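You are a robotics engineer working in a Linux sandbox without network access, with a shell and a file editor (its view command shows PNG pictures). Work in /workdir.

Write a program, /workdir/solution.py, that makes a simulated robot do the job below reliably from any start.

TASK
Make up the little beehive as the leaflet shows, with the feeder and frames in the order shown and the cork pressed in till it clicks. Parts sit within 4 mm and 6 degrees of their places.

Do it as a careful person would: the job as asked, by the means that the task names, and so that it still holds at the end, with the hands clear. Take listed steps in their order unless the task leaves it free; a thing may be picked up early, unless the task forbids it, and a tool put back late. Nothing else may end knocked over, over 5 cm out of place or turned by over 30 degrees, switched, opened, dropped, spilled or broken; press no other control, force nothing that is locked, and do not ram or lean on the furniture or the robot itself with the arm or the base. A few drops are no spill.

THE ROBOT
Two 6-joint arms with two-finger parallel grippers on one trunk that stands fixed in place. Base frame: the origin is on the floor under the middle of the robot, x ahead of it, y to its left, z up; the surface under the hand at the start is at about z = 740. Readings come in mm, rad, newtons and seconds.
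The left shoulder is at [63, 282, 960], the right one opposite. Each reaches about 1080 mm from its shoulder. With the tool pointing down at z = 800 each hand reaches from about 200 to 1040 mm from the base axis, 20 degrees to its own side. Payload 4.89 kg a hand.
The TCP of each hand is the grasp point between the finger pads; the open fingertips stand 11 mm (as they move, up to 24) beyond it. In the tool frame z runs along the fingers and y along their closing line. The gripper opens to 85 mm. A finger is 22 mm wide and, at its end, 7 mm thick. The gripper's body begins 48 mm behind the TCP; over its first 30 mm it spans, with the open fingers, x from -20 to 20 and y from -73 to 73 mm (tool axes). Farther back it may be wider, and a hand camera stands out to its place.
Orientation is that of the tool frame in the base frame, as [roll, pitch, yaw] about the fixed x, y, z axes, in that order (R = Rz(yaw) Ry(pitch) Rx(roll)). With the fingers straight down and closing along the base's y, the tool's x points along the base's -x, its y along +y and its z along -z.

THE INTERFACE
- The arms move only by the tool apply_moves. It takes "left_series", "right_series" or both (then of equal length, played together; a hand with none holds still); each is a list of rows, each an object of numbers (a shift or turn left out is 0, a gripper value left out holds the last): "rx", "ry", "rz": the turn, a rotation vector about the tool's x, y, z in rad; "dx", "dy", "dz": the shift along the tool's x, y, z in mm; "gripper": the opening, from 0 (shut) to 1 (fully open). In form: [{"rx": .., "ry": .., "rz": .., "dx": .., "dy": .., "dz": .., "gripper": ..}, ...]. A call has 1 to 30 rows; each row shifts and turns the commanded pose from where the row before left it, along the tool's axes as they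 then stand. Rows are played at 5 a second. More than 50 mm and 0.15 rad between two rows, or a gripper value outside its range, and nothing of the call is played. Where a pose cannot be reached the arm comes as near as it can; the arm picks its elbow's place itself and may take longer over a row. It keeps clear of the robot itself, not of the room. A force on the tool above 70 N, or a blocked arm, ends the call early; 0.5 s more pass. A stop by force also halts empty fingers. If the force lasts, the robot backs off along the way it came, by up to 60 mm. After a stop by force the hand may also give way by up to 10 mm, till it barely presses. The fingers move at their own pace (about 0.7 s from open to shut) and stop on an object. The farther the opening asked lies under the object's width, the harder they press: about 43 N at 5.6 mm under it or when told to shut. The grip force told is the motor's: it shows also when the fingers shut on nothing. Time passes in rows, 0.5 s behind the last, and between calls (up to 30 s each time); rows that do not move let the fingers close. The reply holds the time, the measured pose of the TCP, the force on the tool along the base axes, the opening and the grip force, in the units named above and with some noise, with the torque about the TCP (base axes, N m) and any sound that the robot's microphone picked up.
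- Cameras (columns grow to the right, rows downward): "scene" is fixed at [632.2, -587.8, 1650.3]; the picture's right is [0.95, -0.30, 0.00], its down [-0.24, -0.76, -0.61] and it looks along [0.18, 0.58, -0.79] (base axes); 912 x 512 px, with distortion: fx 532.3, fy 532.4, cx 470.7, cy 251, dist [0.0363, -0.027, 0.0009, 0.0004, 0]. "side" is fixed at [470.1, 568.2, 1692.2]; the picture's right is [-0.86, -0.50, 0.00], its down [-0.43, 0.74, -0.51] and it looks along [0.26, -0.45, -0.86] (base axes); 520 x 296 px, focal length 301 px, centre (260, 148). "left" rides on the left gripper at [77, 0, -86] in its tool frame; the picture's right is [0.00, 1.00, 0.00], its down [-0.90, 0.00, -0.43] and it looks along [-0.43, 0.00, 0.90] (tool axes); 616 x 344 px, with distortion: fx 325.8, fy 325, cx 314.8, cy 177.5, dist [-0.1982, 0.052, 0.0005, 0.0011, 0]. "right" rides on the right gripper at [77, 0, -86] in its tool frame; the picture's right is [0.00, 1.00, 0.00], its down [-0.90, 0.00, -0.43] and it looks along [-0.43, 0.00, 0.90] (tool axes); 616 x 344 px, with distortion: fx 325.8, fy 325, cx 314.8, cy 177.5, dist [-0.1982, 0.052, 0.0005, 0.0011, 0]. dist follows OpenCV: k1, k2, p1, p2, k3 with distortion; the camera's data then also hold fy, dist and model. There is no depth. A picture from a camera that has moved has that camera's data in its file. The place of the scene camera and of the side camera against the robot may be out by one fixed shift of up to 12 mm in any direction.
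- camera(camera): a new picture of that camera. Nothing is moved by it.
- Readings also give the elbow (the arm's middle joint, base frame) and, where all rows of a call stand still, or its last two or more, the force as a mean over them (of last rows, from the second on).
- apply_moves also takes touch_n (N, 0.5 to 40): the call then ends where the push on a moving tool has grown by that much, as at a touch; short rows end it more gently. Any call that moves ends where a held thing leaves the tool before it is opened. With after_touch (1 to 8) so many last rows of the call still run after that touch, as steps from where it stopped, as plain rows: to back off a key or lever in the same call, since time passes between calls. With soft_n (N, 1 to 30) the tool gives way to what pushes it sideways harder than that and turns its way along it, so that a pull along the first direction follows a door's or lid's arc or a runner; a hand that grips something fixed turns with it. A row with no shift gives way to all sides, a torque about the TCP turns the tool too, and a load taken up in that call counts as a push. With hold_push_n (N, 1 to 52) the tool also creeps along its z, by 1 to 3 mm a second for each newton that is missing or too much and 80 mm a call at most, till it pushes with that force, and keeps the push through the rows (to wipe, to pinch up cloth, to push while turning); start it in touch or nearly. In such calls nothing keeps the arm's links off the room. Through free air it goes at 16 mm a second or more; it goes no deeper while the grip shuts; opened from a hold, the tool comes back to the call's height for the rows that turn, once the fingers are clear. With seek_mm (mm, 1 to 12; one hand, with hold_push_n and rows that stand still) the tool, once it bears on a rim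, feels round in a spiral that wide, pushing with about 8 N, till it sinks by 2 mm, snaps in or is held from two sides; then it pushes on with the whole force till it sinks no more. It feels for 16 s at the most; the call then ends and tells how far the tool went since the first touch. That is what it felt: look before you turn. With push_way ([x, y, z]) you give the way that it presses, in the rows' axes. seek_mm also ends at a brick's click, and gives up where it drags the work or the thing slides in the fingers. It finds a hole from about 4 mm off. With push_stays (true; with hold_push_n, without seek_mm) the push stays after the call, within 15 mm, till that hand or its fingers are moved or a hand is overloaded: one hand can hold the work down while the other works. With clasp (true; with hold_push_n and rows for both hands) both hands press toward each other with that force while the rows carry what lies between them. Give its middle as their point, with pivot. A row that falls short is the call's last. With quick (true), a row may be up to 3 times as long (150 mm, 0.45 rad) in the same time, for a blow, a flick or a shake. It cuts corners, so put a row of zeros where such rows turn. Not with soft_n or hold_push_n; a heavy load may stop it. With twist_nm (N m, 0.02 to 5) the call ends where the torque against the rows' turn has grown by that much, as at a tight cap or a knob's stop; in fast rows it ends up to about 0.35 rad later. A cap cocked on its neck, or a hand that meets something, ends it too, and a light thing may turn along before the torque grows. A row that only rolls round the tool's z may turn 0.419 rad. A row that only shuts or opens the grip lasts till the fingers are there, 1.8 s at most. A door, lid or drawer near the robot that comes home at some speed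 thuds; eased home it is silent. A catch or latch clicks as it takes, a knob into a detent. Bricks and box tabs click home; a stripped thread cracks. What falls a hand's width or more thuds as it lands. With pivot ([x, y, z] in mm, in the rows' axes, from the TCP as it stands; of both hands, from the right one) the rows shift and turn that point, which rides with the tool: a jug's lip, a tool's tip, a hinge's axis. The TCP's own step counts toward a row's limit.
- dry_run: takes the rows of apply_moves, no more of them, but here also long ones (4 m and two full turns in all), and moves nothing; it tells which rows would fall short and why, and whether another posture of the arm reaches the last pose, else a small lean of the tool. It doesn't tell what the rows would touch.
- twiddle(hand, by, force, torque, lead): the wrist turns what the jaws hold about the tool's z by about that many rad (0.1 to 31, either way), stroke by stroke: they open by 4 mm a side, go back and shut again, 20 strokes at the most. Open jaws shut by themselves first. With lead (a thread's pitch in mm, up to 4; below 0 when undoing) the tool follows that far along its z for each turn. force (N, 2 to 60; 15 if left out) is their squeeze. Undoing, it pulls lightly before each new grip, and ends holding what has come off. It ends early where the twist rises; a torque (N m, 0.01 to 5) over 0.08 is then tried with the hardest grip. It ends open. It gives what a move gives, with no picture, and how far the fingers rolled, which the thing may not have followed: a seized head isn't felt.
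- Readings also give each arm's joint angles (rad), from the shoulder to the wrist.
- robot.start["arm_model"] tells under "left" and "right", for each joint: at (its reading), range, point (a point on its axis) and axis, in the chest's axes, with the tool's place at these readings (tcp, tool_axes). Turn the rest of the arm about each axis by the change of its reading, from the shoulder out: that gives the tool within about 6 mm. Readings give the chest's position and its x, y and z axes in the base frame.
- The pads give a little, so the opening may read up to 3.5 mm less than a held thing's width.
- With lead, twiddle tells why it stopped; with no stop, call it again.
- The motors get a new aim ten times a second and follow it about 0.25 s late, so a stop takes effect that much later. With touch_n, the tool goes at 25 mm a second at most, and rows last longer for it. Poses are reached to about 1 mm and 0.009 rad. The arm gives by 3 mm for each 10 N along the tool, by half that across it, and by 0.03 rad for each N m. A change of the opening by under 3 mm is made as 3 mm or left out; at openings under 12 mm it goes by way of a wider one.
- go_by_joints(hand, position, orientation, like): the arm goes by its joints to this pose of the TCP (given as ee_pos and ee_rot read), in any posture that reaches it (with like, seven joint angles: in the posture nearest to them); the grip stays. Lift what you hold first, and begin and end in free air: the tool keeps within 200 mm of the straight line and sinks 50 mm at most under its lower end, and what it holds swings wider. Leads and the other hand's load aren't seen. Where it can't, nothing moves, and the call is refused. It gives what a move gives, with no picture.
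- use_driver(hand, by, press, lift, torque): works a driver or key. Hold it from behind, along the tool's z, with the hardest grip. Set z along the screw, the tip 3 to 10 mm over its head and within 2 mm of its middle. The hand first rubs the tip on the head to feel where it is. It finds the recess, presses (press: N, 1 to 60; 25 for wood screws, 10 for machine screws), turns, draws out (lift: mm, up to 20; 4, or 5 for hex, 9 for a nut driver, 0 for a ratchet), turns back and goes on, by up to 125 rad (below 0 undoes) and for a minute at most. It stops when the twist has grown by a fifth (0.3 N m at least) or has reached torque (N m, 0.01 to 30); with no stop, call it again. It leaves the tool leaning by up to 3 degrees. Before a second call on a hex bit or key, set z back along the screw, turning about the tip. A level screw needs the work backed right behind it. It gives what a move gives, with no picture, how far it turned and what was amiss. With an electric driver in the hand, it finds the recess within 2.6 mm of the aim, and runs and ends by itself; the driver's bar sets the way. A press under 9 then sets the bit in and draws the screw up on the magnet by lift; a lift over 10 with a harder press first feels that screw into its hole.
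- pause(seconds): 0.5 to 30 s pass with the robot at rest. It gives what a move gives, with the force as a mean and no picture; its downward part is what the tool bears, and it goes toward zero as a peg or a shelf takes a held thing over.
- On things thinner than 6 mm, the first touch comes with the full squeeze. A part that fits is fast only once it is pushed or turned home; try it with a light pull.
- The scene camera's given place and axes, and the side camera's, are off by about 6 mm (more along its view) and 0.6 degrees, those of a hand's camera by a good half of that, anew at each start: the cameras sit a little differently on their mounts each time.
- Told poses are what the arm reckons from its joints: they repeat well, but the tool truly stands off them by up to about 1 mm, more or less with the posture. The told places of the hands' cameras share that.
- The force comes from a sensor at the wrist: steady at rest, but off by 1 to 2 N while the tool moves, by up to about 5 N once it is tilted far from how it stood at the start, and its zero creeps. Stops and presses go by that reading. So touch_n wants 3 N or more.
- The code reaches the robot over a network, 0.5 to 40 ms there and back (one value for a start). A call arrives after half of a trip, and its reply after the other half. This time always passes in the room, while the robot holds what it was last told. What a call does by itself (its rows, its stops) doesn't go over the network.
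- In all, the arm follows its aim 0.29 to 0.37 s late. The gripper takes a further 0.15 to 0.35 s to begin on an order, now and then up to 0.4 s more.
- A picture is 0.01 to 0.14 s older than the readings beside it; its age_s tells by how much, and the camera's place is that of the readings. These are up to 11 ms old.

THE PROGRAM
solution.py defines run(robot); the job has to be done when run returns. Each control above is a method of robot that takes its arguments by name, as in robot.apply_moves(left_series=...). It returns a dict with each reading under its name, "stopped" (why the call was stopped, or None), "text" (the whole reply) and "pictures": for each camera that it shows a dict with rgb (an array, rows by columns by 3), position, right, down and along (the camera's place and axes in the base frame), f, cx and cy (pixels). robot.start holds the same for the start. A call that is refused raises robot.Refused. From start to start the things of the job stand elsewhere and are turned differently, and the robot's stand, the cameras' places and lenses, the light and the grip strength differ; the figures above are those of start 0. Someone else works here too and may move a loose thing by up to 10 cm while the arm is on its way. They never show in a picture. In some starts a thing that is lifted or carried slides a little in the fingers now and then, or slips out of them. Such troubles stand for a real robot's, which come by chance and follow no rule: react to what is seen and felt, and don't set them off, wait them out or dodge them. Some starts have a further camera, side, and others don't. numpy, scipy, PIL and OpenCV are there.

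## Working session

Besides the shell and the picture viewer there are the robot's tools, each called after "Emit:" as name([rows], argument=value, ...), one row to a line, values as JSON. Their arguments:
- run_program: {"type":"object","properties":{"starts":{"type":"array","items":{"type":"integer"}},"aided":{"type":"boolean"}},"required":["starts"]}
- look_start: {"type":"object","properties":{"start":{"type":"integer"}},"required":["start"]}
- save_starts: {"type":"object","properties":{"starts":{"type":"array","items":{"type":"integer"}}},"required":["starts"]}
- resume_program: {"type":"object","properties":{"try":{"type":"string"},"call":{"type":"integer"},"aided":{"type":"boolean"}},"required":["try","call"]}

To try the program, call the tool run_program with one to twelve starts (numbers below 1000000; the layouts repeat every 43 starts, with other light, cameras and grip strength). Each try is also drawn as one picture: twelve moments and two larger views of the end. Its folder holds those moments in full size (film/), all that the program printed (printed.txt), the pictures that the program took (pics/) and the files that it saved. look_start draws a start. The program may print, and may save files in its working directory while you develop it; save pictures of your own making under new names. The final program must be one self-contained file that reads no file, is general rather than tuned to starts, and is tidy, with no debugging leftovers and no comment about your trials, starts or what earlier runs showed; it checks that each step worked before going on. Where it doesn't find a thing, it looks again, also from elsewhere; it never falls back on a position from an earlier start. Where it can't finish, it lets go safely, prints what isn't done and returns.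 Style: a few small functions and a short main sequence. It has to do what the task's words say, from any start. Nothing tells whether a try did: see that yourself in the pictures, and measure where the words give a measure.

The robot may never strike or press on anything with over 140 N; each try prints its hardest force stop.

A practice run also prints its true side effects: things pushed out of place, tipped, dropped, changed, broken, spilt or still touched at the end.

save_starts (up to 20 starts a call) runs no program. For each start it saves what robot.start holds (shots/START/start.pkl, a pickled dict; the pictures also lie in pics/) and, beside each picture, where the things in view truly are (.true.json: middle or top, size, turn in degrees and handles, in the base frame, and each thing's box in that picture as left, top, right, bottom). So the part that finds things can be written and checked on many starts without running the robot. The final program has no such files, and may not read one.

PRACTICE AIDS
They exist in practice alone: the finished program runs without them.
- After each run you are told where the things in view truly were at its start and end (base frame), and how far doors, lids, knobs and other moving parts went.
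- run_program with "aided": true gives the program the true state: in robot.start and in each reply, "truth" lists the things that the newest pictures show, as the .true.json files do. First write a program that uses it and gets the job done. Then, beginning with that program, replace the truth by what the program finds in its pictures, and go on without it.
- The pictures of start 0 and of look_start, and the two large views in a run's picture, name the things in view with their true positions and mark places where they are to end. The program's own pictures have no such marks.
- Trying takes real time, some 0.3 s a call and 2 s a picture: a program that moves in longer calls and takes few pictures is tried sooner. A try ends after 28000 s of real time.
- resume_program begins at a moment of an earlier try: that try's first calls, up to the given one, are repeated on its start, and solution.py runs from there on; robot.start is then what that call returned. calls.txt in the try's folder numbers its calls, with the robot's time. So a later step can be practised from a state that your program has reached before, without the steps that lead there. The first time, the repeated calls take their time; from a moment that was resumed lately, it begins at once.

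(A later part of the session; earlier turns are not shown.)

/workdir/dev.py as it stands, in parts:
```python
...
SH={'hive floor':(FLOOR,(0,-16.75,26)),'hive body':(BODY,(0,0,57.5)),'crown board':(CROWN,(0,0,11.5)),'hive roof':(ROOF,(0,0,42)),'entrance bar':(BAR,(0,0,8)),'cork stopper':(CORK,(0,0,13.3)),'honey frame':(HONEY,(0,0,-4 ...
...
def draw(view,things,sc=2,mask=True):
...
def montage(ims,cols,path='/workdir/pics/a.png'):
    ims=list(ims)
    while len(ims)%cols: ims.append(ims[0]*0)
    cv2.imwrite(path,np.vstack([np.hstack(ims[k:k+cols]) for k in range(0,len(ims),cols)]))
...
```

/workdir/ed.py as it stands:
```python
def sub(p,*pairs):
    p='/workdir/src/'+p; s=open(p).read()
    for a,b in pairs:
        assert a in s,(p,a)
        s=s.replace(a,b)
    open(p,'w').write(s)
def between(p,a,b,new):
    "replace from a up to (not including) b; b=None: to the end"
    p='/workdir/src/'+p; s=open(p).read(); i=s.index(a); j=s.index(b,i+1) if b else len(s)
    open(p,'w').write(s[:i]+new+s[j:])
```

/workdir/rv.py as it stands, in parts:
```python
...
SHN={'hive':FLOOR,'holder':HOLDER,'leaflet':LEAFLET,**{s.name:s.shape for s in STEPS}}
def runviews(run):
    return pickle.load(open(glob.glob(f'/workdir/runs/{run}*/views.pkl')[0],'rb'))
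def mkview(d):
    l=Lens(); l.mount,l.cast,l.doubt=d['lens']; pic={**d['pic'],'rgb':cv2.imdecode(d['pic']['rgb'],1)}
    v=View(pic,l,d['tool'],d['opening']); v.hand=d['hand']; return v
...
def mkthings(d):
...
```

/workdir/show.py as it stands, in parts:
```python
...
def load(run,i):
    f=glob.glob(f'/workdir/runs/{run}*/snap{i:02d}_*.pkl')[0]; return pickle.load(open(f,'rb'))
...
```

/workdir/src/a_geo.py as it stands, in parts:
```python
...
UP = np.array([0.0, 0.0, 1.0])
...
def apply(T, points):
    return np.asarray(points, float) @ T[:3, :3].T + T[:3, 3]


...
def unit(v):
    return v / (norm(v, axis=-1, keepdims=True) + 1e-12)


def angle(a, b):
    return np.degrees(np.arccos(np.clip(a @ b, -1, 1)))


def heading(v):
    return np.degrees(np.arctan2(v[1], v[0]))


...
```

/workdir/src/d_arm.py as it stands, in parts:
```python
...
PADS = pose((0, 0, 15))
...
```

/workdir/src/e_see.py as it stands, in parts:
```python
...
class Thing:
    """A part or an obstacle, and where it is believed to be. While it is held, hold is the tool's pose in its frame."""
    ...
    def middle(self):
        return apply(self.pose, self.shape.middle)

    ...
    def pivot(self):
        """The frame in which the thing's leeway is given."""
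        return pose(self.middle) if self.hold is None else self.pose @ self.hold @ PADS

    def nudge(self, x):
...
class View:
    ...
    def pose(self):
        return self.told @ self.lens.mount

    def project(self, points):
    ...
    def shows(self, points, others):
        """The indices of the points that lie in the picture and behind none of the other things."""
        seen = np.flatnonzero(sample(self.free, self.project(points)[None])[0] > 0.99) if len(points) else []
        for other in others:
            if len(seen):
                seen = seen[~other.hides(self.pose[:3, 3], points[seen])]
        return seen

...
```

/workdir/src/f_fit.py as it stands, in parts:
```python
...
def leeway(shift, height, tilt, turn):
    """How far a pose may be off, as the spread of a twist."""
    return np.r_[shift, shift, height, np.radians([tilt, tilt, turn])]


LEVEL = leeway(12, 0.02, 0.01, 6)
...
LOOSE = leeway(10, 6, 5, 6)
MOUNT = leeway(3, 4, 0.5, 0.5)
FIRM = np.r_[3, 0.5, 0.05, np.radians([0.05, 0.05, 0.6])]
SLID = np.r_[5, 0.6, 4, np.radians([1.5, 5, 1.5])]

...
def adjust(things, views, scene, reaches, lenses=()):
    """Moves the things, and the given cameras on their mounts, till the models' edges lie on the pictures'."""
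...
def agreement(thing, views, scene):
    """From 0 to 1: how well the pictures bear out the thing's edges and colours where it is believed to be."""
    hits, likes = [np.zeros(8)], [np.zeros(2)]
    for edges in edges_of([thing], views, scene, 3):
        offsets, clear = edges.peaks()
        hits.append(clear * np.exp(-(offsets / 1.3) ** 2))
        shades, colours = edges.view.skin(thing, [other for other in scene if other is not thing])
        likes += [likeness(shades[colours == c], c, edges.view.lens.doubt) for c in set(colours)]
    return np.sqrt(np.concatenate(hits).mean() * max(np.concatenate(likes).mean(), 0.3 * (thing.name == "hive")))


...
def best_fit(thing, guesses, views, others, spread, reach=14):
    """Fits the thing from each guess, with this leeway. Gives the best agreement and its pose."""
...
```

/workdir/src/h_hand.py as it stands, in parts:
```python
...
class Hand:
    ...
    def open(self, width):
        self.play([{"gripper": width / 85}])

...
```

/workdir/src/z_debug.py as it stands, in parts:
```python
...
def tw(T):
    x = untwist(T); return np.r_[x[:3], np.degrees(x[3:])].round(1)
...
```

View /workdir/runs/013_start7/film.png

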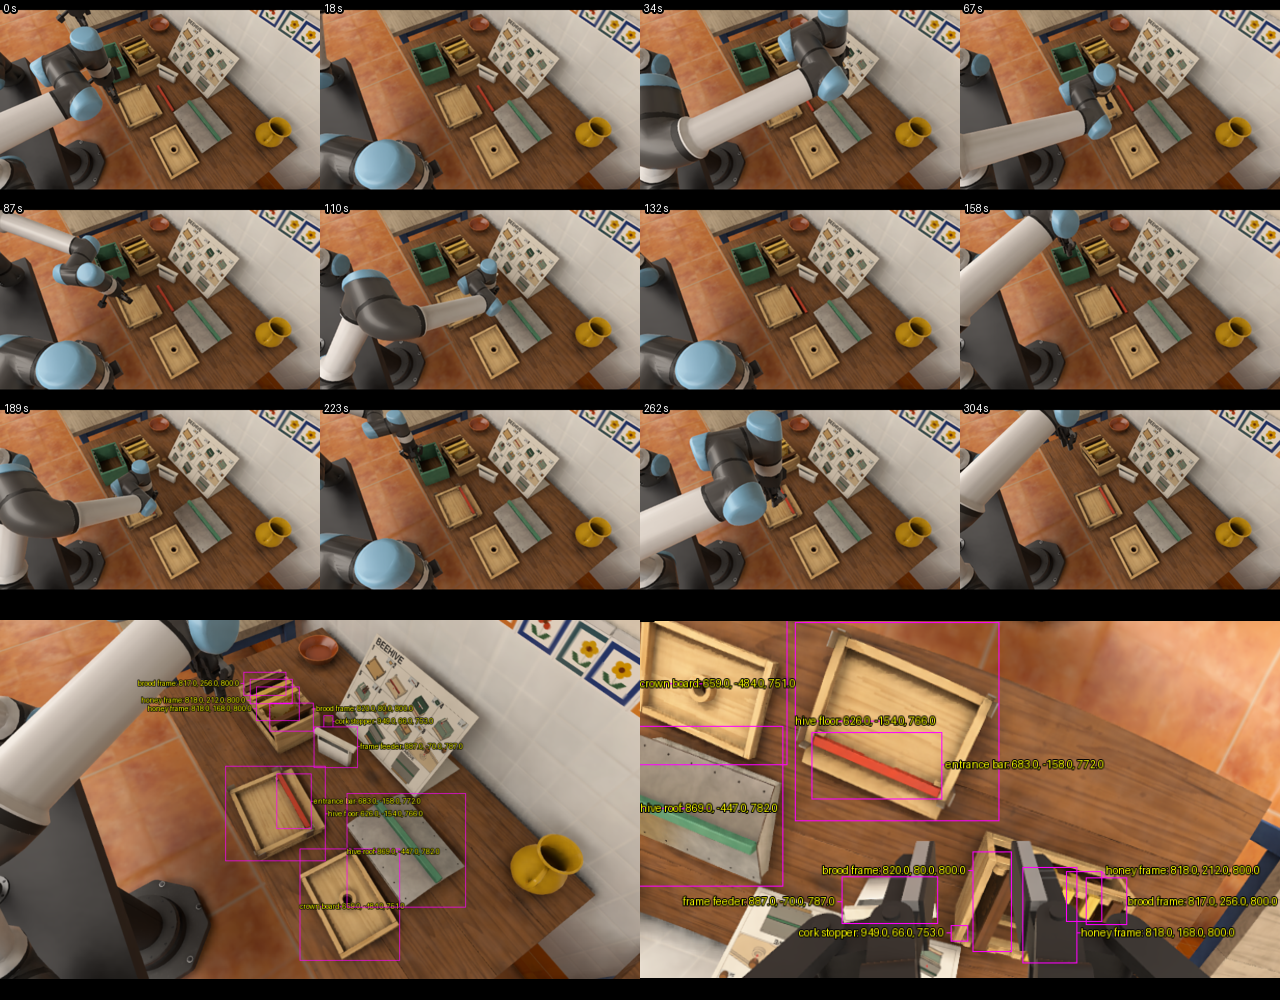

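```bash
cd /workdir
python - <<'E'
from ed import *
sub('e_see.py',('''        """The frame in which the thing's leeway is given."""
        return pose(self.middle) if self.hold is None else self.pose @ self.hold @ PADS
''','''        """The frame in which the thing's leeway is given: at its middle, or between the pads with z downward."""
        if self.hold is None:
            return pose(self.middle)
        pads = self.pose @ self.hold @ PADS
        return pads @ pose(ry=heading(-pads[2, 2::-2]))
'''))
sub('f_fit.py',('''FIRM = np.r_[3, 0.5, 0.05, np.radians([0.05, 0.05, 0.6])]
SLID = np.r_[5, 0.6, 4, np.radians([1.5, 5, 1.5])]''','''FIRM = leeway(0.5, 0.05, 0.05, 0.6)
SLID = np.r_[0.3, 0.6, 4, np.radians([1.5, 4, 1.5])]'''),
('''    return np.sqrt(np.concatenate(hits).mean() * max(np.concatenate(likes).mean(), 0.3 * (thing.name == "hive")))''',
'''    shaded = 1 if thing.hold is not None else 0.3 * (thing.name == "hive")
    return np.sqrt(np.concatenate(hits).mean() * max(np.concatenate(likes).mean(), shaded))'''))
E
cat > t18.py <<'E'
# in-hand fits from the planned hold, for every recorded in-hand view
from rv import *
N={'entrance bar':'entrance bar','body':'hive body','feeder':'frame feeder','brood frame':'brood frame','honey frame':'honey frame','crown board':'crown board','cork':'cork stopper','roof':'hive roof'}
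def carries(run):
    D=runviews(run); out=[]; last=None
    for d in D:
        for n,T,hold in d['things']:
            if hold is None or norm((T@hold)[:3,3]-d['tool'][:3,3])>3: continue
            c=apply(T,SH[N[n]][1]); ts=[t for t in d['truth'] or [] if t['name']==N[n]]
            if not ts: continue
            t=min(ts,key=lambda t:norm(c-t['centre']))
            if not(last and last[0]==n and d['n']-last[1]<3): out.append((n,hold,[]))
            out[-1][2].append((d,t)); last=(n,d['n'])
    return out
if __name__=='__main__':
  for run in sys.argv[1:]:
    print('==',run)
    for n,hold,L in carries(run):
        for d,t in L[:3]:
            v=mkview(d); p=Thing(n,SHN[n],d['tool']@inv(hold)); p.hold=hold
            e=lambda T:(apply(inv(d['tool']),apply(T,SH[N[n]][1]))-apply(inv(d['tool']),t['centre'])).round(1)
            f=best_fit(p,[p.pose],[v],[],FIRM,12); s=best_fit(p,[p.pivot@pose((0,0,z))@inv(p.pivot)@p.pose for z in (0,10)],[v],[],SLID,30)
            print(d['n'],n[:6],'plan',e(p.pose),'| firm %.2f'%f[0],e(f[1]),'| slid %.2f r%.2f'%(s[0],s[0]/f[0]),e(s[1]),tw(inv(p.pivot)@s[1]@inv(p.pose)@p.pivot)[[2,3,4]].round(1),'tilt',round(angle(p.pose[:3,2],UP)),round(angle(s[1][:3,2],UP)),t['tilt'])
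E
python t18.py 013_start6 013_start2 013_start4
```

```text
== 013_start6
14 entran plan [-1.6 -0.2 -0.6] | firm 0.77 [-0.6 -1.3 -0.6] | slid 0.84 r1.09 [-1.9 -1.3 -4.1] [ 0.6 -0.7 -5.9] tilt 0 6 0
15 entran plan [-1.1 -0.3 -2.2] | firm 0.84 [-0.  -0.5 -2.1] | slid 0.83 r0.99 [-0.1 -0.4  1.1] [ 2.2 -0.1  1.7] tilt 0 2 2
16 entran plan [-0.9 -0.3 -2.5] | firm 0.84 [ 0.2 -1.1 -2.5] | slid 0.84 r1.00 [ 0.2 -0.9  2.3] [2.7 0.1 2.9] tilt 0 3 2
28 entran plan [-0.4  0.4  0.4] | firm 0.78 [-0.4  0.3  0.4] | slid 0.83 r1.07 [-0.8  0.1  4.1] [3.5 0.9 0.4] tilt 0 1 0
29 entran plan [ 0.7  1.  -0.5] | firm 0.82 [ 0.4 -0.  -0.5] | slid 0.85 r1.04 [0.1 0.1 0.1] [ 1.1 -0.6 -0.8] tilt 0 1 0
30 entran plan [0.5 0.6 0.4] | firm 0.84 [0.4 0.1 0.4] | slid 0.85 r1.02 [0.1 0.2 2. ] [ 1.6 -0.6  0. ] tilt 0 0 0
36 body plan [-0.5  0.6 -0.2] | firm 0.84 [ 0.  -0.2 -0.1] | slid 0.87 r1.04 [-0.1 -0.5  0.9] [1.2 0.1 0.2] tilt 0 0 0
37 body plan [ -1.3  -0.3 -14.5] | firm 0.48 [ -1.2  -1.7 -14.5] | slid 0.84 r1.75 [-0.5 -0.6  1.6] [14.4 -1.3  0.6] tilt 0 2 2
39 body plan [ -0.9  -0.8 -14.8] | firm 0.47 [ -1.   -2.1 -14.7] | slid 0.81 r1.70 [ 0.1 -0.5  1.1] [13.5 -1.8  0.5] tilt 2 0 0
47 feeder plan [ 0.8 -0.3  0.4] | firm 0.83 [ 0.6 -0.8  0.4] | slid 0.82 r1.00 [-0.3 -0.  -1.4] [-1.4 -1.  -1.4] tilt 0 2 0
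48 feeder plan [-1.1 -0.3 -2.8] | firm 0.85 [-2.  -1.8 -2.8] | slid 0.85 r1.01 [-0.2 -1.1 -1. ] [ 1.3 -0.7  2.1] tilt 0 2 2
49 feeder plan [-0.8 -0.1 -3.4] | firm 0.87 [-1.3 -1.2 -3.4] | slid 0.87 r1.00 [ 0.5 -1.2 -1.8] [1.1 0.1 2. ] tilt 0 2 1
57 brood  plan [ 1.1 -1.2 -0.5] | firm 0.78 [ 0.4 -1.1 -0.5] | slid 0.78 r1.00 [ 0.2 -1.2 -0.7] [-0.1  0.2 -0.1] tilt 0 0 0
58 brood  plan [ 0.6 -0.6 -0.5] | firm 0.73 [ 0.5 -1.2 -0.5] | slid 0.74 r1.03 [ 0.7 -0.9 -0.4] [ 0.  -0.3  0.3] tilt 0 1 0
59 brood  plan [ 0.9 -0.4 -0.1] | firm 0.77 [ 0.9 -1.  -0.2] | slid 0.78 r1.01 [ 2.8 -0.2  0.9] [ 0.6 -0.9  2. ] tilt 0 2 0
65 brood  plan [ 1.3  0.2 -0.3] | firm 0.68 [ 1.5 -0.5 -0.3] | slid 0.68 r0.99 [1.6 0.4 0.1] [ 0.4 -1.1  0.2] tilt 0 1 0
66 brood  plan [ 1.6  0.6 -0.3] | firm 0.75 [ 1.2 -0.6 -0.3] | slid 0.78 r1.03 [-5.3 -3.2 -9.1] [-6.4  3.7 -8. ] tilt 0 9 0
67 brood  plan [ 1.5  0.4 -0.6] | firm 0.77 [ 1.3 -0.5 -0.6] | slid 0.75 r0.97 [2.1 0.2 0.4] [ 0.8 -0.9  0.9] tilt 0 1 0
78 brood  plan [0.1 0.2 0.6] | firm 0.67 [ 0.  -0.1  0.6] | slid 0.71 r1.05 [ 0.7  0.3 -0.1] [-0.9 -0.5  0.8] tilt 0 1 0
79 brood  plan [-0.2  1.1  0.8] | firm 0.74 [-0.3  0.3  0.8] | slid 0.76 r1.03 [-0.9  1.2 -1.7] [-2.2 -1.1 -1.2] tilt 0 2 0
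80 brood  plan [0.4 0.2 0.6] | firm 0.79 [ 0.2 -0.4  0.5] | slid 0.81 r1.03 [ 0.4 -0.9 -0.8] [-1.4  0.5  0.1] tilt 0 1 0
86 honey  plan [ 1.1 -0.6  0. ] | firm 0.83 [ 0.8 -0.7  0. ] | slid 0.83 r0.99 [-0.4 -0.1 -1.5] [-1.1 -0.9 -1.7] tilt 0 2 0
87 honey  plan [ 0.3 -0.5 -0.1] | firm 0.84 [-0.4 -1.1 -0.1] | slid 0.78 r0.93 [-2.7 -1.3 -4. ] [-2.9 -0.  -3.6] tilt 0 3 0
88 honey  plan [-0.3 -0.1  0. ] | firm 0.88 [-0.9 -0.8  0. ] | slid 0.83 r0.95 [-1.8  0.1 -1.9] [-1.6 -1.3 -1.4] tilt 0 2 0
94 honey  plan [ 0.7 -0.2  0.1] | firm 0.83 [ 0.6 -0.6  0.1] | slid 0.82 r1.00 [ 0.8 -1.7 -0.2] [-0.3  1.3  0.4] tilt 0 1 0
95 honey  plan [-0.9  0.7 -3.7] | firm 0.80 [-1.7  0.4 -3.7] | slid 0.83 r1.04 [ 1.2  0.7 -0.4] [ 2.6 -0.2  3.2] tilt 0 3 3
96 honey  plan [-1.1 -0.2 -3.8] | firm 0.83 [-1.8 -0.1 -3.8] | slid 0.86 r1.04 [ 1.3  0.4 -1.1] [ 2.  -0.7  3.5] tilt 0 4 3
104 crown  plan [-2.4  0.3 -6.1] | firm 0.32 [-2.5 -1.8 -6.1] | slid 0.70 r2.18 [-2.3  0.4  0.2] [6.4 0.2 0.1] tilt 1 1 0
105 crown  plan [-0.7  1.6 -5.8] | firm 0.36 [-0.9  3.8 -5.7] | slid 0.82 r2.26 [0.1 0.2 1.1] [ 6.9 -0.7  0.3] tilt 1 0 0
107 crown  plan [-1.6  1.  -6. ] | firm 0.37 [-1.7  3.  -6. ] | slid 0.82 r2.23 [-0.5 -0.1  0.6] [ 6.6 -0.8  0.2] tilt 1 0 0
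115 cork plan [ 0.4  0.  -0.1] | firm 0.62 [ 1.1  0.  -0.1] | slid 0.66 r1.06 [ 0.4 -0.5  1. ] [ 1.1  1.8 -0.2] tilt 0 2 0
116 cork plan [ 1.6 -0.6  0.4] | firm 0.46 [ 0.6 -0.6  0.4] | slid 0.57 r1.26 [ 0.3 -0.5 -0.4] [-0.8  0.3 -7.1] tilt 0 7 0
117 cork plan [ 1.1 -0.4 -0.3] | firm 0.55 [ 1.1 -0.6 -0.3] | slid 0.67 r1.22 [ 0.9 -0.4  0. ] [0.9 1.5 6.4] tilt 26 32 26
== 013_start2
14 entran plan [ 0.5 -1.2 -0.1] | firm 0.75 [ 0.9  0.  -0.1] | slid 0.78 r1.03 [ 0.7 -0.2  1.9] [1.7 1.5 0.5] tilt 0 2 0
25 entran plan [0.7 0.  0.7] | firm 0.77 [0.9 0.7 0.7] | slid 0.81 r1.04 [0.  0.5 6.4] [5.1 0.2 0.9] tilt 0 1 0
26 entran plan [ 0.4 -0.   0.4] | firm 0.80 [1.1 0.1 0.5] | slid 0.81 r1.02 [0.6 0.  3.1] [ 2.4 -0.4  0.4] tilt 0 1 0
27 entran plan [ 0.3  0.1 -0.1] | firm 0.80 [ 0.6 -0.  -0.1] | slid 0.83 r1.04 [ 0.6 -0.3 -0.3] [ 0.6  0.7 -1.1] tilt 0 1 0
33 body plan [-0.8 -0.6 -4.6] | firm 0.58 [-0.  -0.  -4.5] | slid 0.83 r1.43 [-0.5 -0.2  0.5] [ 4.7 -0.2  0.2] tilt 0 0 1
34 body plan [-1. -1. -9.] | firm 0.49 [-1.3 -0.3 -9. ] | slid 0.83 r1.70 [-0.3 -0.4  1.1] [ 9.8 -0.3  0.2] tilt 1 0 1
36 body plan [ -0.6  -1.4 -10.6] | firm 0.50 [ -0.9  -0.9 -10.5] | slid 0.82 r1.63 [ 0.2 -0.2  0.8] [10.  -1.   0.4] tilt 1 0 0
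44 feeder plan [-4.6 -0.  -4.4] | firm 0.73 [-4.8  0.1 -4.3] | slid 0.76 r1.05 [-0.3 -0.3 -0.1] [ 4.6 -0.2  4.2] tilt 6 10 10
45 feeder plan [-4.3 -0.6 -5.2] | firm 0.76 [-5.   0.2 -4.9] | slid 0.78 r1.03 [ 0.5 -0.8 -1.6] [3.8 0.2 4.4] tilt 4 1 0
46 feeder plan [-4.8 -1.  -5.1] | firm 0.65 [-5.3 -0.2 -4.9] | slid 0.74 r1.13 [ 0.4 -0.4 -1.9] [ 3.6 -0.8  4.5] tilt 4 0 0
52 brood  plan [-0.1  0.2  0.4] | firm 0.71 [-0.3  0.5  0.4] | slid 0.72 r1.02 [-0.3  0.4 -0.1] [-0.5  0.2 -0.1] tilt 0 0 0
53 brood  plan [-1.2 -0.8 -2.4] | firm 0.76 [-1.6 -0.5 -2.4] | slid 0.81 r1.06 [-0.6 -1.1 -1.4] [0.7 0.6 1.1] tilt 0 1 2
54 brood  plan [-0.4 -0.3 -1.8] | firm 0.78 [-0.5 -0.4 -1.8] | slid 0.82 r1.05 [-0.4 -0.4 -0.4] [1.3 0.  0.5] tilt 0 1 1
65 brood  plan [0.5 0.2 0.7] | firm 0.69 [0.7 0.  0.7] | slid 0.74 r1.08 [ 0.4  0.3 -0.2] [-0.8 -0.2 -0.6] tilt 0 1 0
66 brood  plan [0.7 0.2 1.2] | firm 0.64 [0.6 0.5 1.2] | slid 0.73 r1.13 [ 0.5  0.9 -0.3] [-1.4 -0.6 -0.5] tilt 0 1 0
67 brood  plan [0.9 0.2 1.5] | firm 0.70 [1.5 0.1 1.5] | slid 0.80 r1.13 [2.1 1.4 0.3] [-1.4 -1.4  0.7] tilt 0 1 0
92 brood  plan [-0.9  0.3  1.1] | firm 0.73 [-1.1 -0.7  1.1] | slid 0.75 r1.03 [-1.  0.  0.] [-1.  -0.9 -0.1] tilt 0 1 0
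93 brood  plan [-1.6  0.4  1.2] | firm 0.69 [-0.8 -0.7  1.2] | slid 0.74 r1.06 [-0.4 -0.3 -0. ] [-1.3 -0.5  0.3] tilt 0 0 0
94 brood  plan [-2.2  1.1 -2.8] | firm 0.79 [-2.   0.2 -2.7] | slid 0.81 r1.03 [-1.8  0.3 -2. ] [ 0.6 -0.3  0.4] tilt 0 0 2
100 brood  plan [0.3 0.1 0.5] | firm 0.76 [0.  0.4 0.5] | slid 0.75 r0.98 [0.3 0.2 0.3] [-0.3  0.3  0.3] tilt 0 0 0
101 brood  plan [ 0.  -0.3 -0.3] | firm 0.75 [-0.5 -0.3 -0.4] | slid 0.74 r0.99 [-1.5  0.5 -5.8] [-4.9 -1.4 -2.2] tilt 0 2 0
102 brood  plan [ 0.   0.3 -0.4] | firm 0.83 [-0.6  0.3 -0.4] | slid 0.80 r0.96 [1.2 1.6 0.1] [ 0.1 -1.6  1.9] tilt 0 3 0
108 honey  plan [-0.1  0.2  0.1] | firm 0.81 [-0.4 -0.1  0.1] | slid 0.78 r0.96 [-2.5 -1.  -3.6] [-2.8  1.4 -3.4] tilt 0 4 0
109 honey  plan [-0.   0.9  0.3] | firm 0.86 [-0.8  0.2  0.3] | slid 0.89 r1.03 [-0.9 -0.  -0.7] [-1.   0.2 -0.2] tilt 0 1 0
110 honey  plan [0.5 0.6 0.1] | firm 0.87 [-0.5  0.3  0.1] | slid 0.90 r1.03 [-0.4  0.7 -1.5] [-1.5 -0.4 -0.2] tilt 0 1 0
116 honey  plan [-0.  -0.3 -0.2] | firm 0.77 [-0.2  0.  -0.2] | slid 0.79 r1.03 [ 0.   0.4 -0.6] [-0.4 -0.4  0.2] tilt 0 1 0
117 honey  plan [-0.5 -0.5  0.1] | firm 0.82 [-0.4 -0.5  0.1] | slid 0.86 r1.05 [-0.7 -1.3 -1. ] [-1.   0.8 -0.5] tilt 1 1 1
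118 honey  plan [ 0.3 -0.3  0.1] | firm 0.82 [ 0.1 -0.4  0.2] | slid 0.82 r1.01 [ 1.7 -1.3  0.2] [-0.3  1.   1.6] tilt 0 2 0
124 crown  plan [ 1.   0.8 -0.2] | firm 0.74 [ 1.2  1.4 -0.1] | slid 0.79 r1.07 [0.7 1.2 0.7] [ 0.9  0.  -0.2] tilt 0 0 0
125 crown  plan [ 1.1 -0.2 -0.2] | firm 0.70 [ 1.3 -0.2 -0.1] | slid 0.83 r1.19 [ 0.8 -0.   0.5] [ 0.7  0.2 -0.1] tilt 0 0 0
127 crown  plan [ 0.6 -0.5 -0.3] | firm 0.66 [ 0.7 -0.4 -0.1] | slid 0.84 r1.27 [ 0.5 -0.3  0.5] [ 0.7  0.  -0.1] tilt 0 0 0
135 cork plan [1.7 0.8 0. ] | firm 0.65 [2.3 0.9 0. ] | slid 0.68 r1.04 [-0.4  0.8  2.8] [ 3.   3.3 -8.9] tilt 0 9 0
== 013_start4
14 entran plan [ 0.2  0.1 -0.1] | firm 0.80 [ 0.1  0.9 -0.1] | slid 0.82 r1.03 [-0.2  0.2  4.7] [4.3 2.4 0.8] tilt 0 3 0
15 entran plan [ 0.   0.4 -5. ] | firm 0.72 [ 0.4  0.9 -5. ] | slid 0.87 r1.22 [ 0.6  0.7 -0.3] [ 1.3 -1.2  5. ] tilt 0 5 5
16 entran plan [-0.1 -0.2 -5.7] | firm 0.75 [ 0.2  1.1 -5.7] | slid 0.87 r1.16 [ 0.7  0.8 -1.3] [ 0.8 -1.8  5.4] tilt 4 2 1
22 body plan [-0.4  0.5 -1.1] | firm 0.75 [ 0.   0.5 -0.9] | slid 0.85 r1.13 [0.2 0.4 0.1] [ 1.  -0.2  0.3] tilt 0 0 1
23 body plan [ 0.4 -0.8 -1.1] | firm 0.75 [ 0.9  0.2 -0.8] | slid 0.82 r1.09 [ 1.1 -0.1  0.4] [ 1.2 -0.2  0.2] tilt 0 0 0
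25 body plan [-0.3 -1.3 -1.6] | firm 0.68 [ 0.4 -0.6 -1.4] | slid 0.83 r1.22 [ 0.7 -0.8  0.1] [ 1.3 -0.3  0.7] tilt 0 1 0
33 feeder plan [ 0.8 -1.8 -0.4] | firm 0.80 [ 0.9 -1.1 -0.4] | slid 0.85 r1.06 [ 0.3 -1.7 -1.8] [-1.2  0.8 -0.8] tilt 0 1 1
34 feeder plan [ 1.  -0.2 -0.3] | firm 0.86 [ 0.9  0.3 -0.3] | slid 0.90 r1.04 [ 1.2  0.4 -1.4] [-1.2 -0.1  0.2] tilt 0 0 0
35 feeder plan [0.5 0.  0.3] | firm 0.86 [0.1 0.4 0.3] | slid 0.90 r1.05 [ 0.4  0.7 -1.3] [-1.7 -0.4  0.1] tilt 0 0 1
41 brood  plan [ 0.5 -1.5  0.6] | firm 0.74 [ 0.4 -1.   0.6] | slid 0.75 r1.01 [ 0.4 -1.7  0. ] [-0.6  1.  -0.1] tilt 0 1 0
42 brood  plan [-0.7 -1.   0.2] | firm 0.81 [-0.4 -0.9  0.2] | slid 0.82 r1.02 [-0.1 -0.4  0.4] [ 0.1 -0.7  0.4] tilt 0 1 0
43 brood  plan [ 0.1 -0.5  0.3] | firm 0.84 [ 0.3 -0.7  0.3] | slid 0.85 r1.01 [-0.3 -0.9 -0.1] [-0.2  0.2 -0.6] tilt 0 0 0
54 brood  plan [-0.4 -0.   1.8] | firm 0.79 [-0.1  1.   1.7] | slid 0.85 r1.07 [-0.2  1.  -0.5] [-2.2  0.2 -0.4] tilt 0 0 0
55 brood  plan [ 0.1 -0.3  1.6] | firm 0.74 [-0.   0.4  1.5] | slid 0.80 r1.07 [-0.9 -0.4 -1.3] [-2.5  0.9 -1.3] tilt 0 2 1
56 brood  plan [-0.1 -0.   0.9] | firm 0.77 [0.1 0.9 0.9] | slid 0.85 r1.10 [ 0.6  1.6 -1.1] [-2.  -0.7  0.3] tilt 0 1 1
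62 honey  plan [-0.3 -1.   0.4] | firm 0.83 [ 0.1 -0.6  0.4] | slid 0.83 r1.01 [-0.4  1.2 -1.3] [-1.4 -2.1 -1.1] tilt 0 2 0
63 honey  plan [-0.6 -0.7  0. ] | firm 0.85 [ 0.2 -0.4  0. ] | slid 0.86 r1.01 [-0.3  0.3 -0.9] [-0.8 -0.8 -0.6] tilt 0 1 0
66 honey  plan [ 0.7 -0.4  0.2] | firm 0.81 [ 0.7 -0.4  0.2] | slid 0.83 r1.03 [-0.3  0.9 -2. ] [-1.8 -1.6 -1.6] tilt 0 2 0
67 honey  plan [-1.  -0.4  1.1] | firm 0.84 [-0.5 -0.5  1.1] | slid 0.86 r1.03 [-1.2 -0.4  0. ] [-0.8 -0.2 -0.8] tilt 0 1 0
70 cork plan [ 1.7  0.  -1.3] | firm 0.54 [ 0.5  0.6 -0.8] | slid 0.65 r1.22 [ 2.1  1.4 -2.7] [-1.2 -2.2  3.2] tilt 0 4 0
71 cork plan [ 1.6  0.2 -1.1] | firm 0.54 [ 0.4  0.7 -0.5] | slid 0.64 r1.19 [ 1.7  0.9 -2.3] [-1.2  0.9  3.4] tilt 4 3 4
74 cork plan [ 1.1 -0.5 -0.3] | firm 0.64 [ 1.6  0.1 -0.2] | slid 0.75 r1.17 [-0.   0.3  1.9] [ 2.2 -0.4 -1.8] tilt 0 2 0
75 cork plan [ 1.4 -0.2  0.9] | firm 0.56 [0.9 0.4 0.7] | slid 0.65 r1.16 [-1.2  0.6  3.5] [ 3.1  1.7 -5.8] tilt 27 21 27
86 cork plan [ 1.7 -0.4 -0. ] | firm 0.74 [1.7 0.3 0. ] | slid 0.82 r1.10 [0.4 0.2 1.5] [ 1.5  0.3 -1.9] tilt 0 2 0
87 cork plan [ 1.4 -0.1  0.4] | firm 0.66 [ 1.3 -0.1  0.4] | slid 0.76 r1.14 [0.3 0.  1.8] [ 1.4  0.1 -1.3] tilt 0 1 0
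```

```bash
cd /workdir && cat > t19.py <<'E'
from t18 import *
ims=[]
for run,ns in (('013_start6',(114,116,117)),('013_start2',(134,135)),('013_start4',(73,74,86))):
    D=runviews(run)
    for n in ns:
        d=D[n]; v=mkview(d); th=[t for t in mkthings(d) if t.name=='cork'][0]
        t=[t for t in d['truth'] if 'cork' in t['name']][0]
        if th.hold is not None:
            hold=[h for nm,h,L in carries(run) if any(x[0]['n']==n for x in L)][0]; th.pose=d['tool']@inv(hold)
        print(n,th.middle.round(1),t)
        c=v.project(th.middle[None])[0].astype(int); sc=3.6
        v.image=v.image+0.35
        im=draw(v,[th],sc,False); x,y=(c*sc).astype(int); ims.append(im[y-200:y+200,x-180:x+180])
montage(ims,4)
E
python t19.py; cat shots/6/pics/*right.true.json | python -c "import json,sys; [print(t) for t in json.load(sys.stdin) if 'cork' in str(t) or 'roof' in str(t)]" 2>&1 | head
```

```text
114 [ 805.5 -169.6  753.2] {'name': 'cork stopper', 'centre': [806.0, -169.0, 753.0], 'size': [32.0, 32.0, 27.0], 'yaw': 160.0, 'tilt': 0, 'foot_top_z': [740.0, 766.0]}
116 [662.5  -7.4 955.5] {'name': 'cork stopper', 'centre': [663.0, -9.0, 956.0], 'size': [32.0, 32.0, 27.0], 'yaw': -22.0, 'tilt': 0, 'foot_top_z': [942.0, 969.0]}
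117 [661.6  -5.1 932.7] {'name': 'cork stopper', 'centre': [662.0, -6.0, 932.0], 'size': [32.0, 32.0, 27.0], 'yaw': -20.0, 'tilt': 26, 'foot_top_z': [912.0, 953.0]}
134 [ 856.8 -122.6  753.2] {'name': 'cork stopper', 'centre': [856.0, -121.0, 753.0], 'size': [32.0, 32.0, 27.0], 'yaw': 160.0, 'tilt': 0, 'foot_top_z': [740.0, 766.0]}
135 [ 857.2 -122.5  777.9] {'name': 'cork stopper', 'centre': [856.0, -121.0, 778.0], 'size': [32.0, 32.0, 27.0], 'yaw': 160.0, 'tilt': 0, 'foot_top_z': [764.0, 791.0]}
73 [715.7 206.9 753.2] {'name': 'cork stopper', 'centre': [717.0, 207.0, 753.0], 'size': [32.0, 32.0, 27.0], 'yaw': -174.0, 'tilt': 0, 'foot_top_z': [740.0, 766.0]}
74 [715.9 206.8 777.2] {'name': 'cork stopper', 'centre': [717.0, 207.0, 777.0], 'size': [32.0, 32.0, 27.0], 'yaw': -174.0, 'tilt': 0, 'foot_top_z': [764.0, 790.0]}
86 [710.3 112.6 777. ] {'name': 'cork stopper', 'centre': [712.0, 113.0, 777.0], 'size': [32.0, 32.0, 27.0], 'yaw': -124.0, 'tilt': 0, 'foot_top_z': [764.0, 791.0]}
```

View /workdir/pics/a.png

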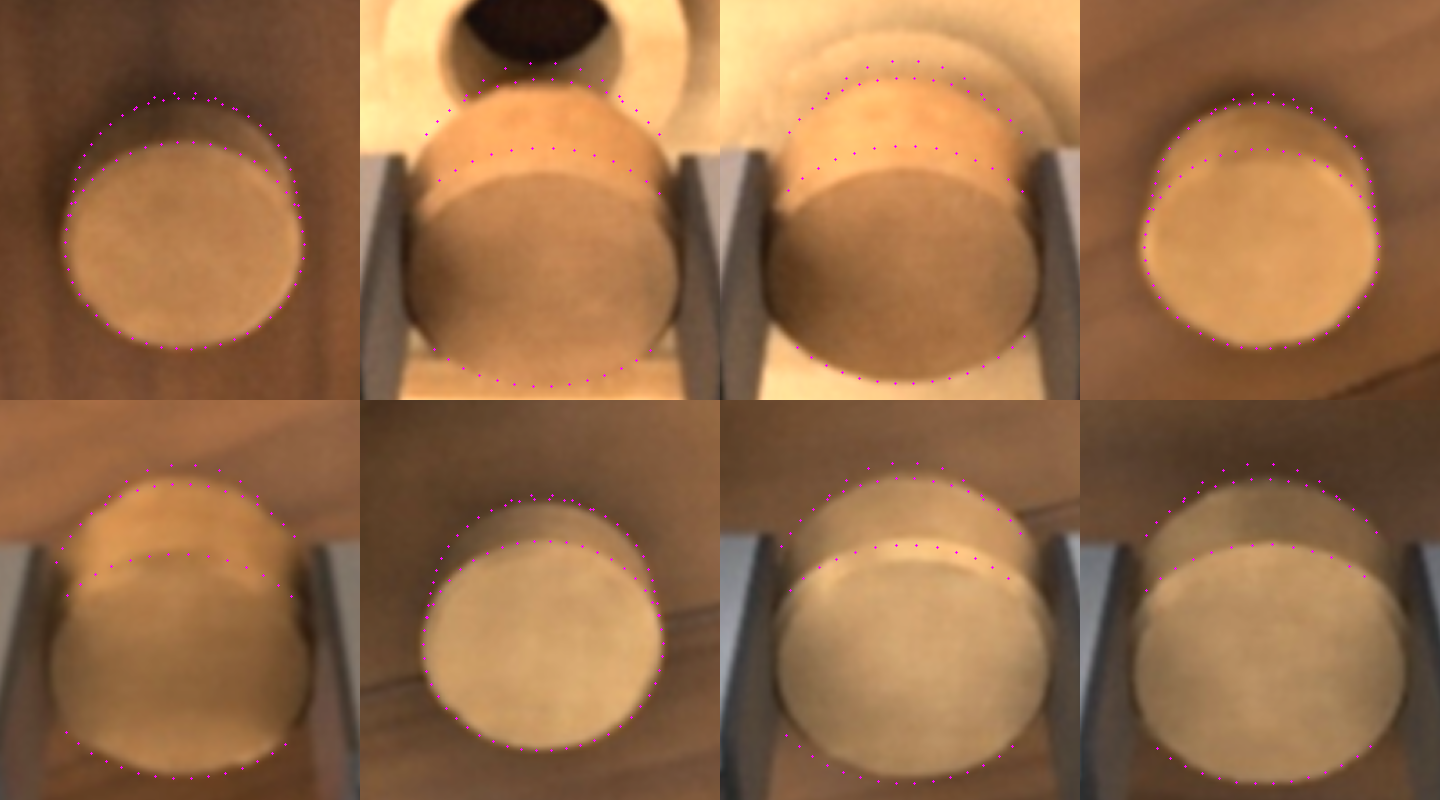

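```bash
cd /workdir && python - <<'E'
import pickle,cv2,numpy as np
ims=[]
for k in ('04','05','06'):
    d=pickle.load(open(f'runs/008_start18/snap{k}_left.pkl','rb'))
    print(d.keys() if isinstance(d,dict) else [type(x) for x in d])
    p=d if 'rgb' in d else d['pic'] if 'pic' in d else d['pictures']['left']
    ims.append(cv2.resize(p['rgb'][:,:,::-1],None,fx=1.2,fy=1.2))
cv2.imwrite('pics/a.png',np.vstack(ims))
E
```

```text
dict_keys(['pic', 'truth', 'read'])
dict_keys(['pic', 'truth', 'read'])
dict_keys(['pic', 'truth', 'read'])
```

View /workdir/pics/a.png

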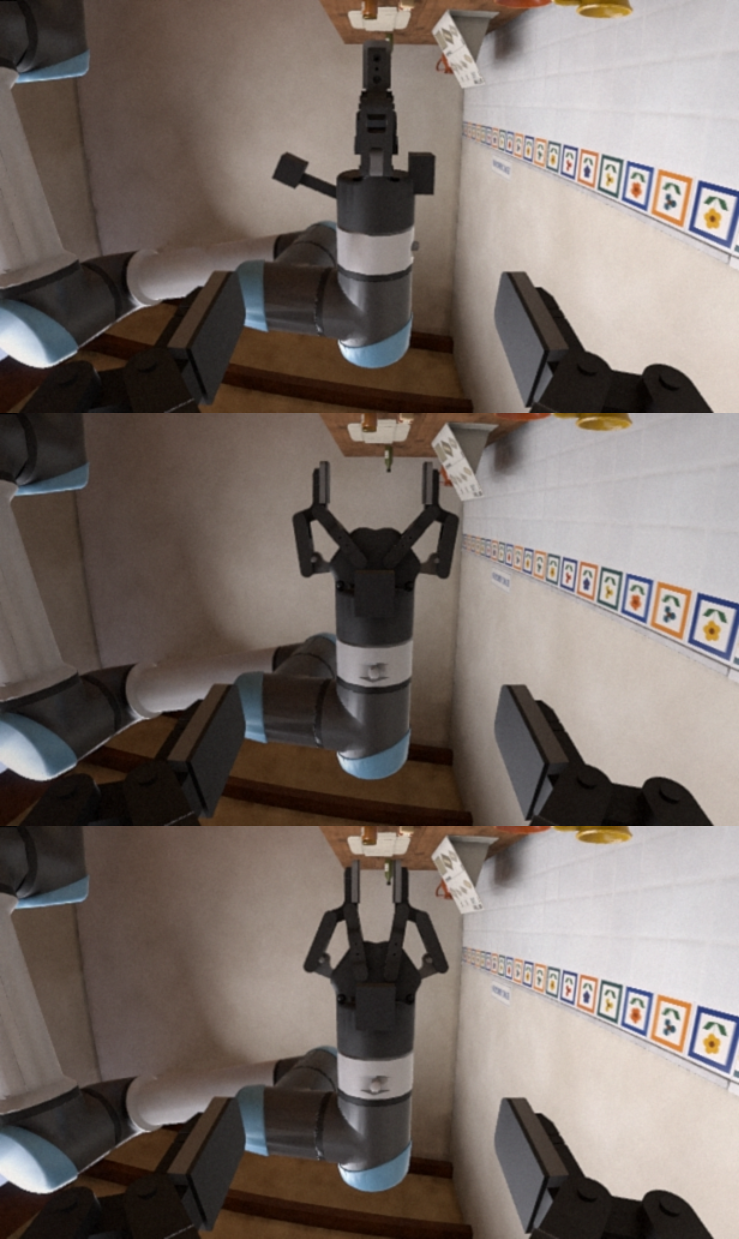

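```bash
cd /workdir && cat > t19.py <<'E'
from t18 import *
C=[]
for run in ('013_start6','013_start2','013_start4','012_start18','012_start3','012_start14','013_start7'):
    D=runviews(run)
    for d in D:
        th=[t for t in mkthings({**d,'built':[]}) if t.name=='cork']
        if not th or th[0].hold is not None: continue
        v=None; e=np.array(d['pic']['position']); r=th[0].middle-e; sl=angle(unit(r),-UP)
        if sl>42 and norm(r)<330:
            v=mkview(d)
            if len(v.shows(th[0].middle[None],[t for t in mkthings({**d,'built':[]}) if t.name!='cork'])): C.append((norm(r)/np.sin(np.radians(sl))**3,run,d['n'],norm(r),sl,v,th[0]))
C.sort(key=lambda c:c[0]); ims=[]
for _,run,n,r,sl,v,th in C[:24:2]:
    print(run,n,round(r),round(sl))
    c=v.project(th.middle[None])[0].astype(int); sc=7
    im=draw(v,[th],sc,False); x,y=(c*sc).astype(int); im=np.pad(im,((200,200),(200,200),(0,0))); ims.append(im[y+20:y+380,x+20:x+380])
montage(ims,4)
E
python t19.py
```

```text
013_start4 69 167 50
013_start4 14 169 43
013_start2 76 321 42
```

View /workdir/pics/a.png

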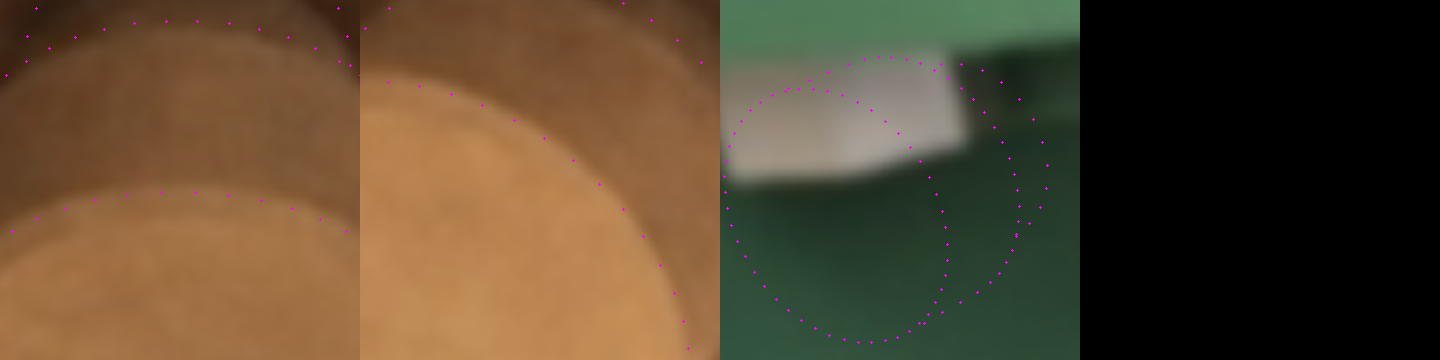

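```bash
cd /workdir && cat > t19.py <<'E'
from t18 import *
D=runviews('013_start4'); ims=[]
for n in (69,14):
    d=D[n]; v=mkview(d); th=[t for t in mkthings(D[70 if n==69 else 15]) if t.name=='cork'][0]
    if n==69: th.pose=d['tool']@inv(d['tool'])@[t for t in mkthings(d) if t.name=='cork'][0].pose
    th.leeway=LEVEL; adjust([th],[v],[],(4,3)); c=v.project(th.middle[None])[0].astype(int); sc=4.5; v.image=(v.image-4.3)*1.5+4.9
    im=draw(v,[th],sc,False); x,y=(c*sc).astype(int); im=np.pad(im,((300,300),(300,300),(0,0))); ims.append(im[y+50:y+550,x+50:x+550])
montage(ims,2)
E
python t19.py
```

```text
(no output)
```

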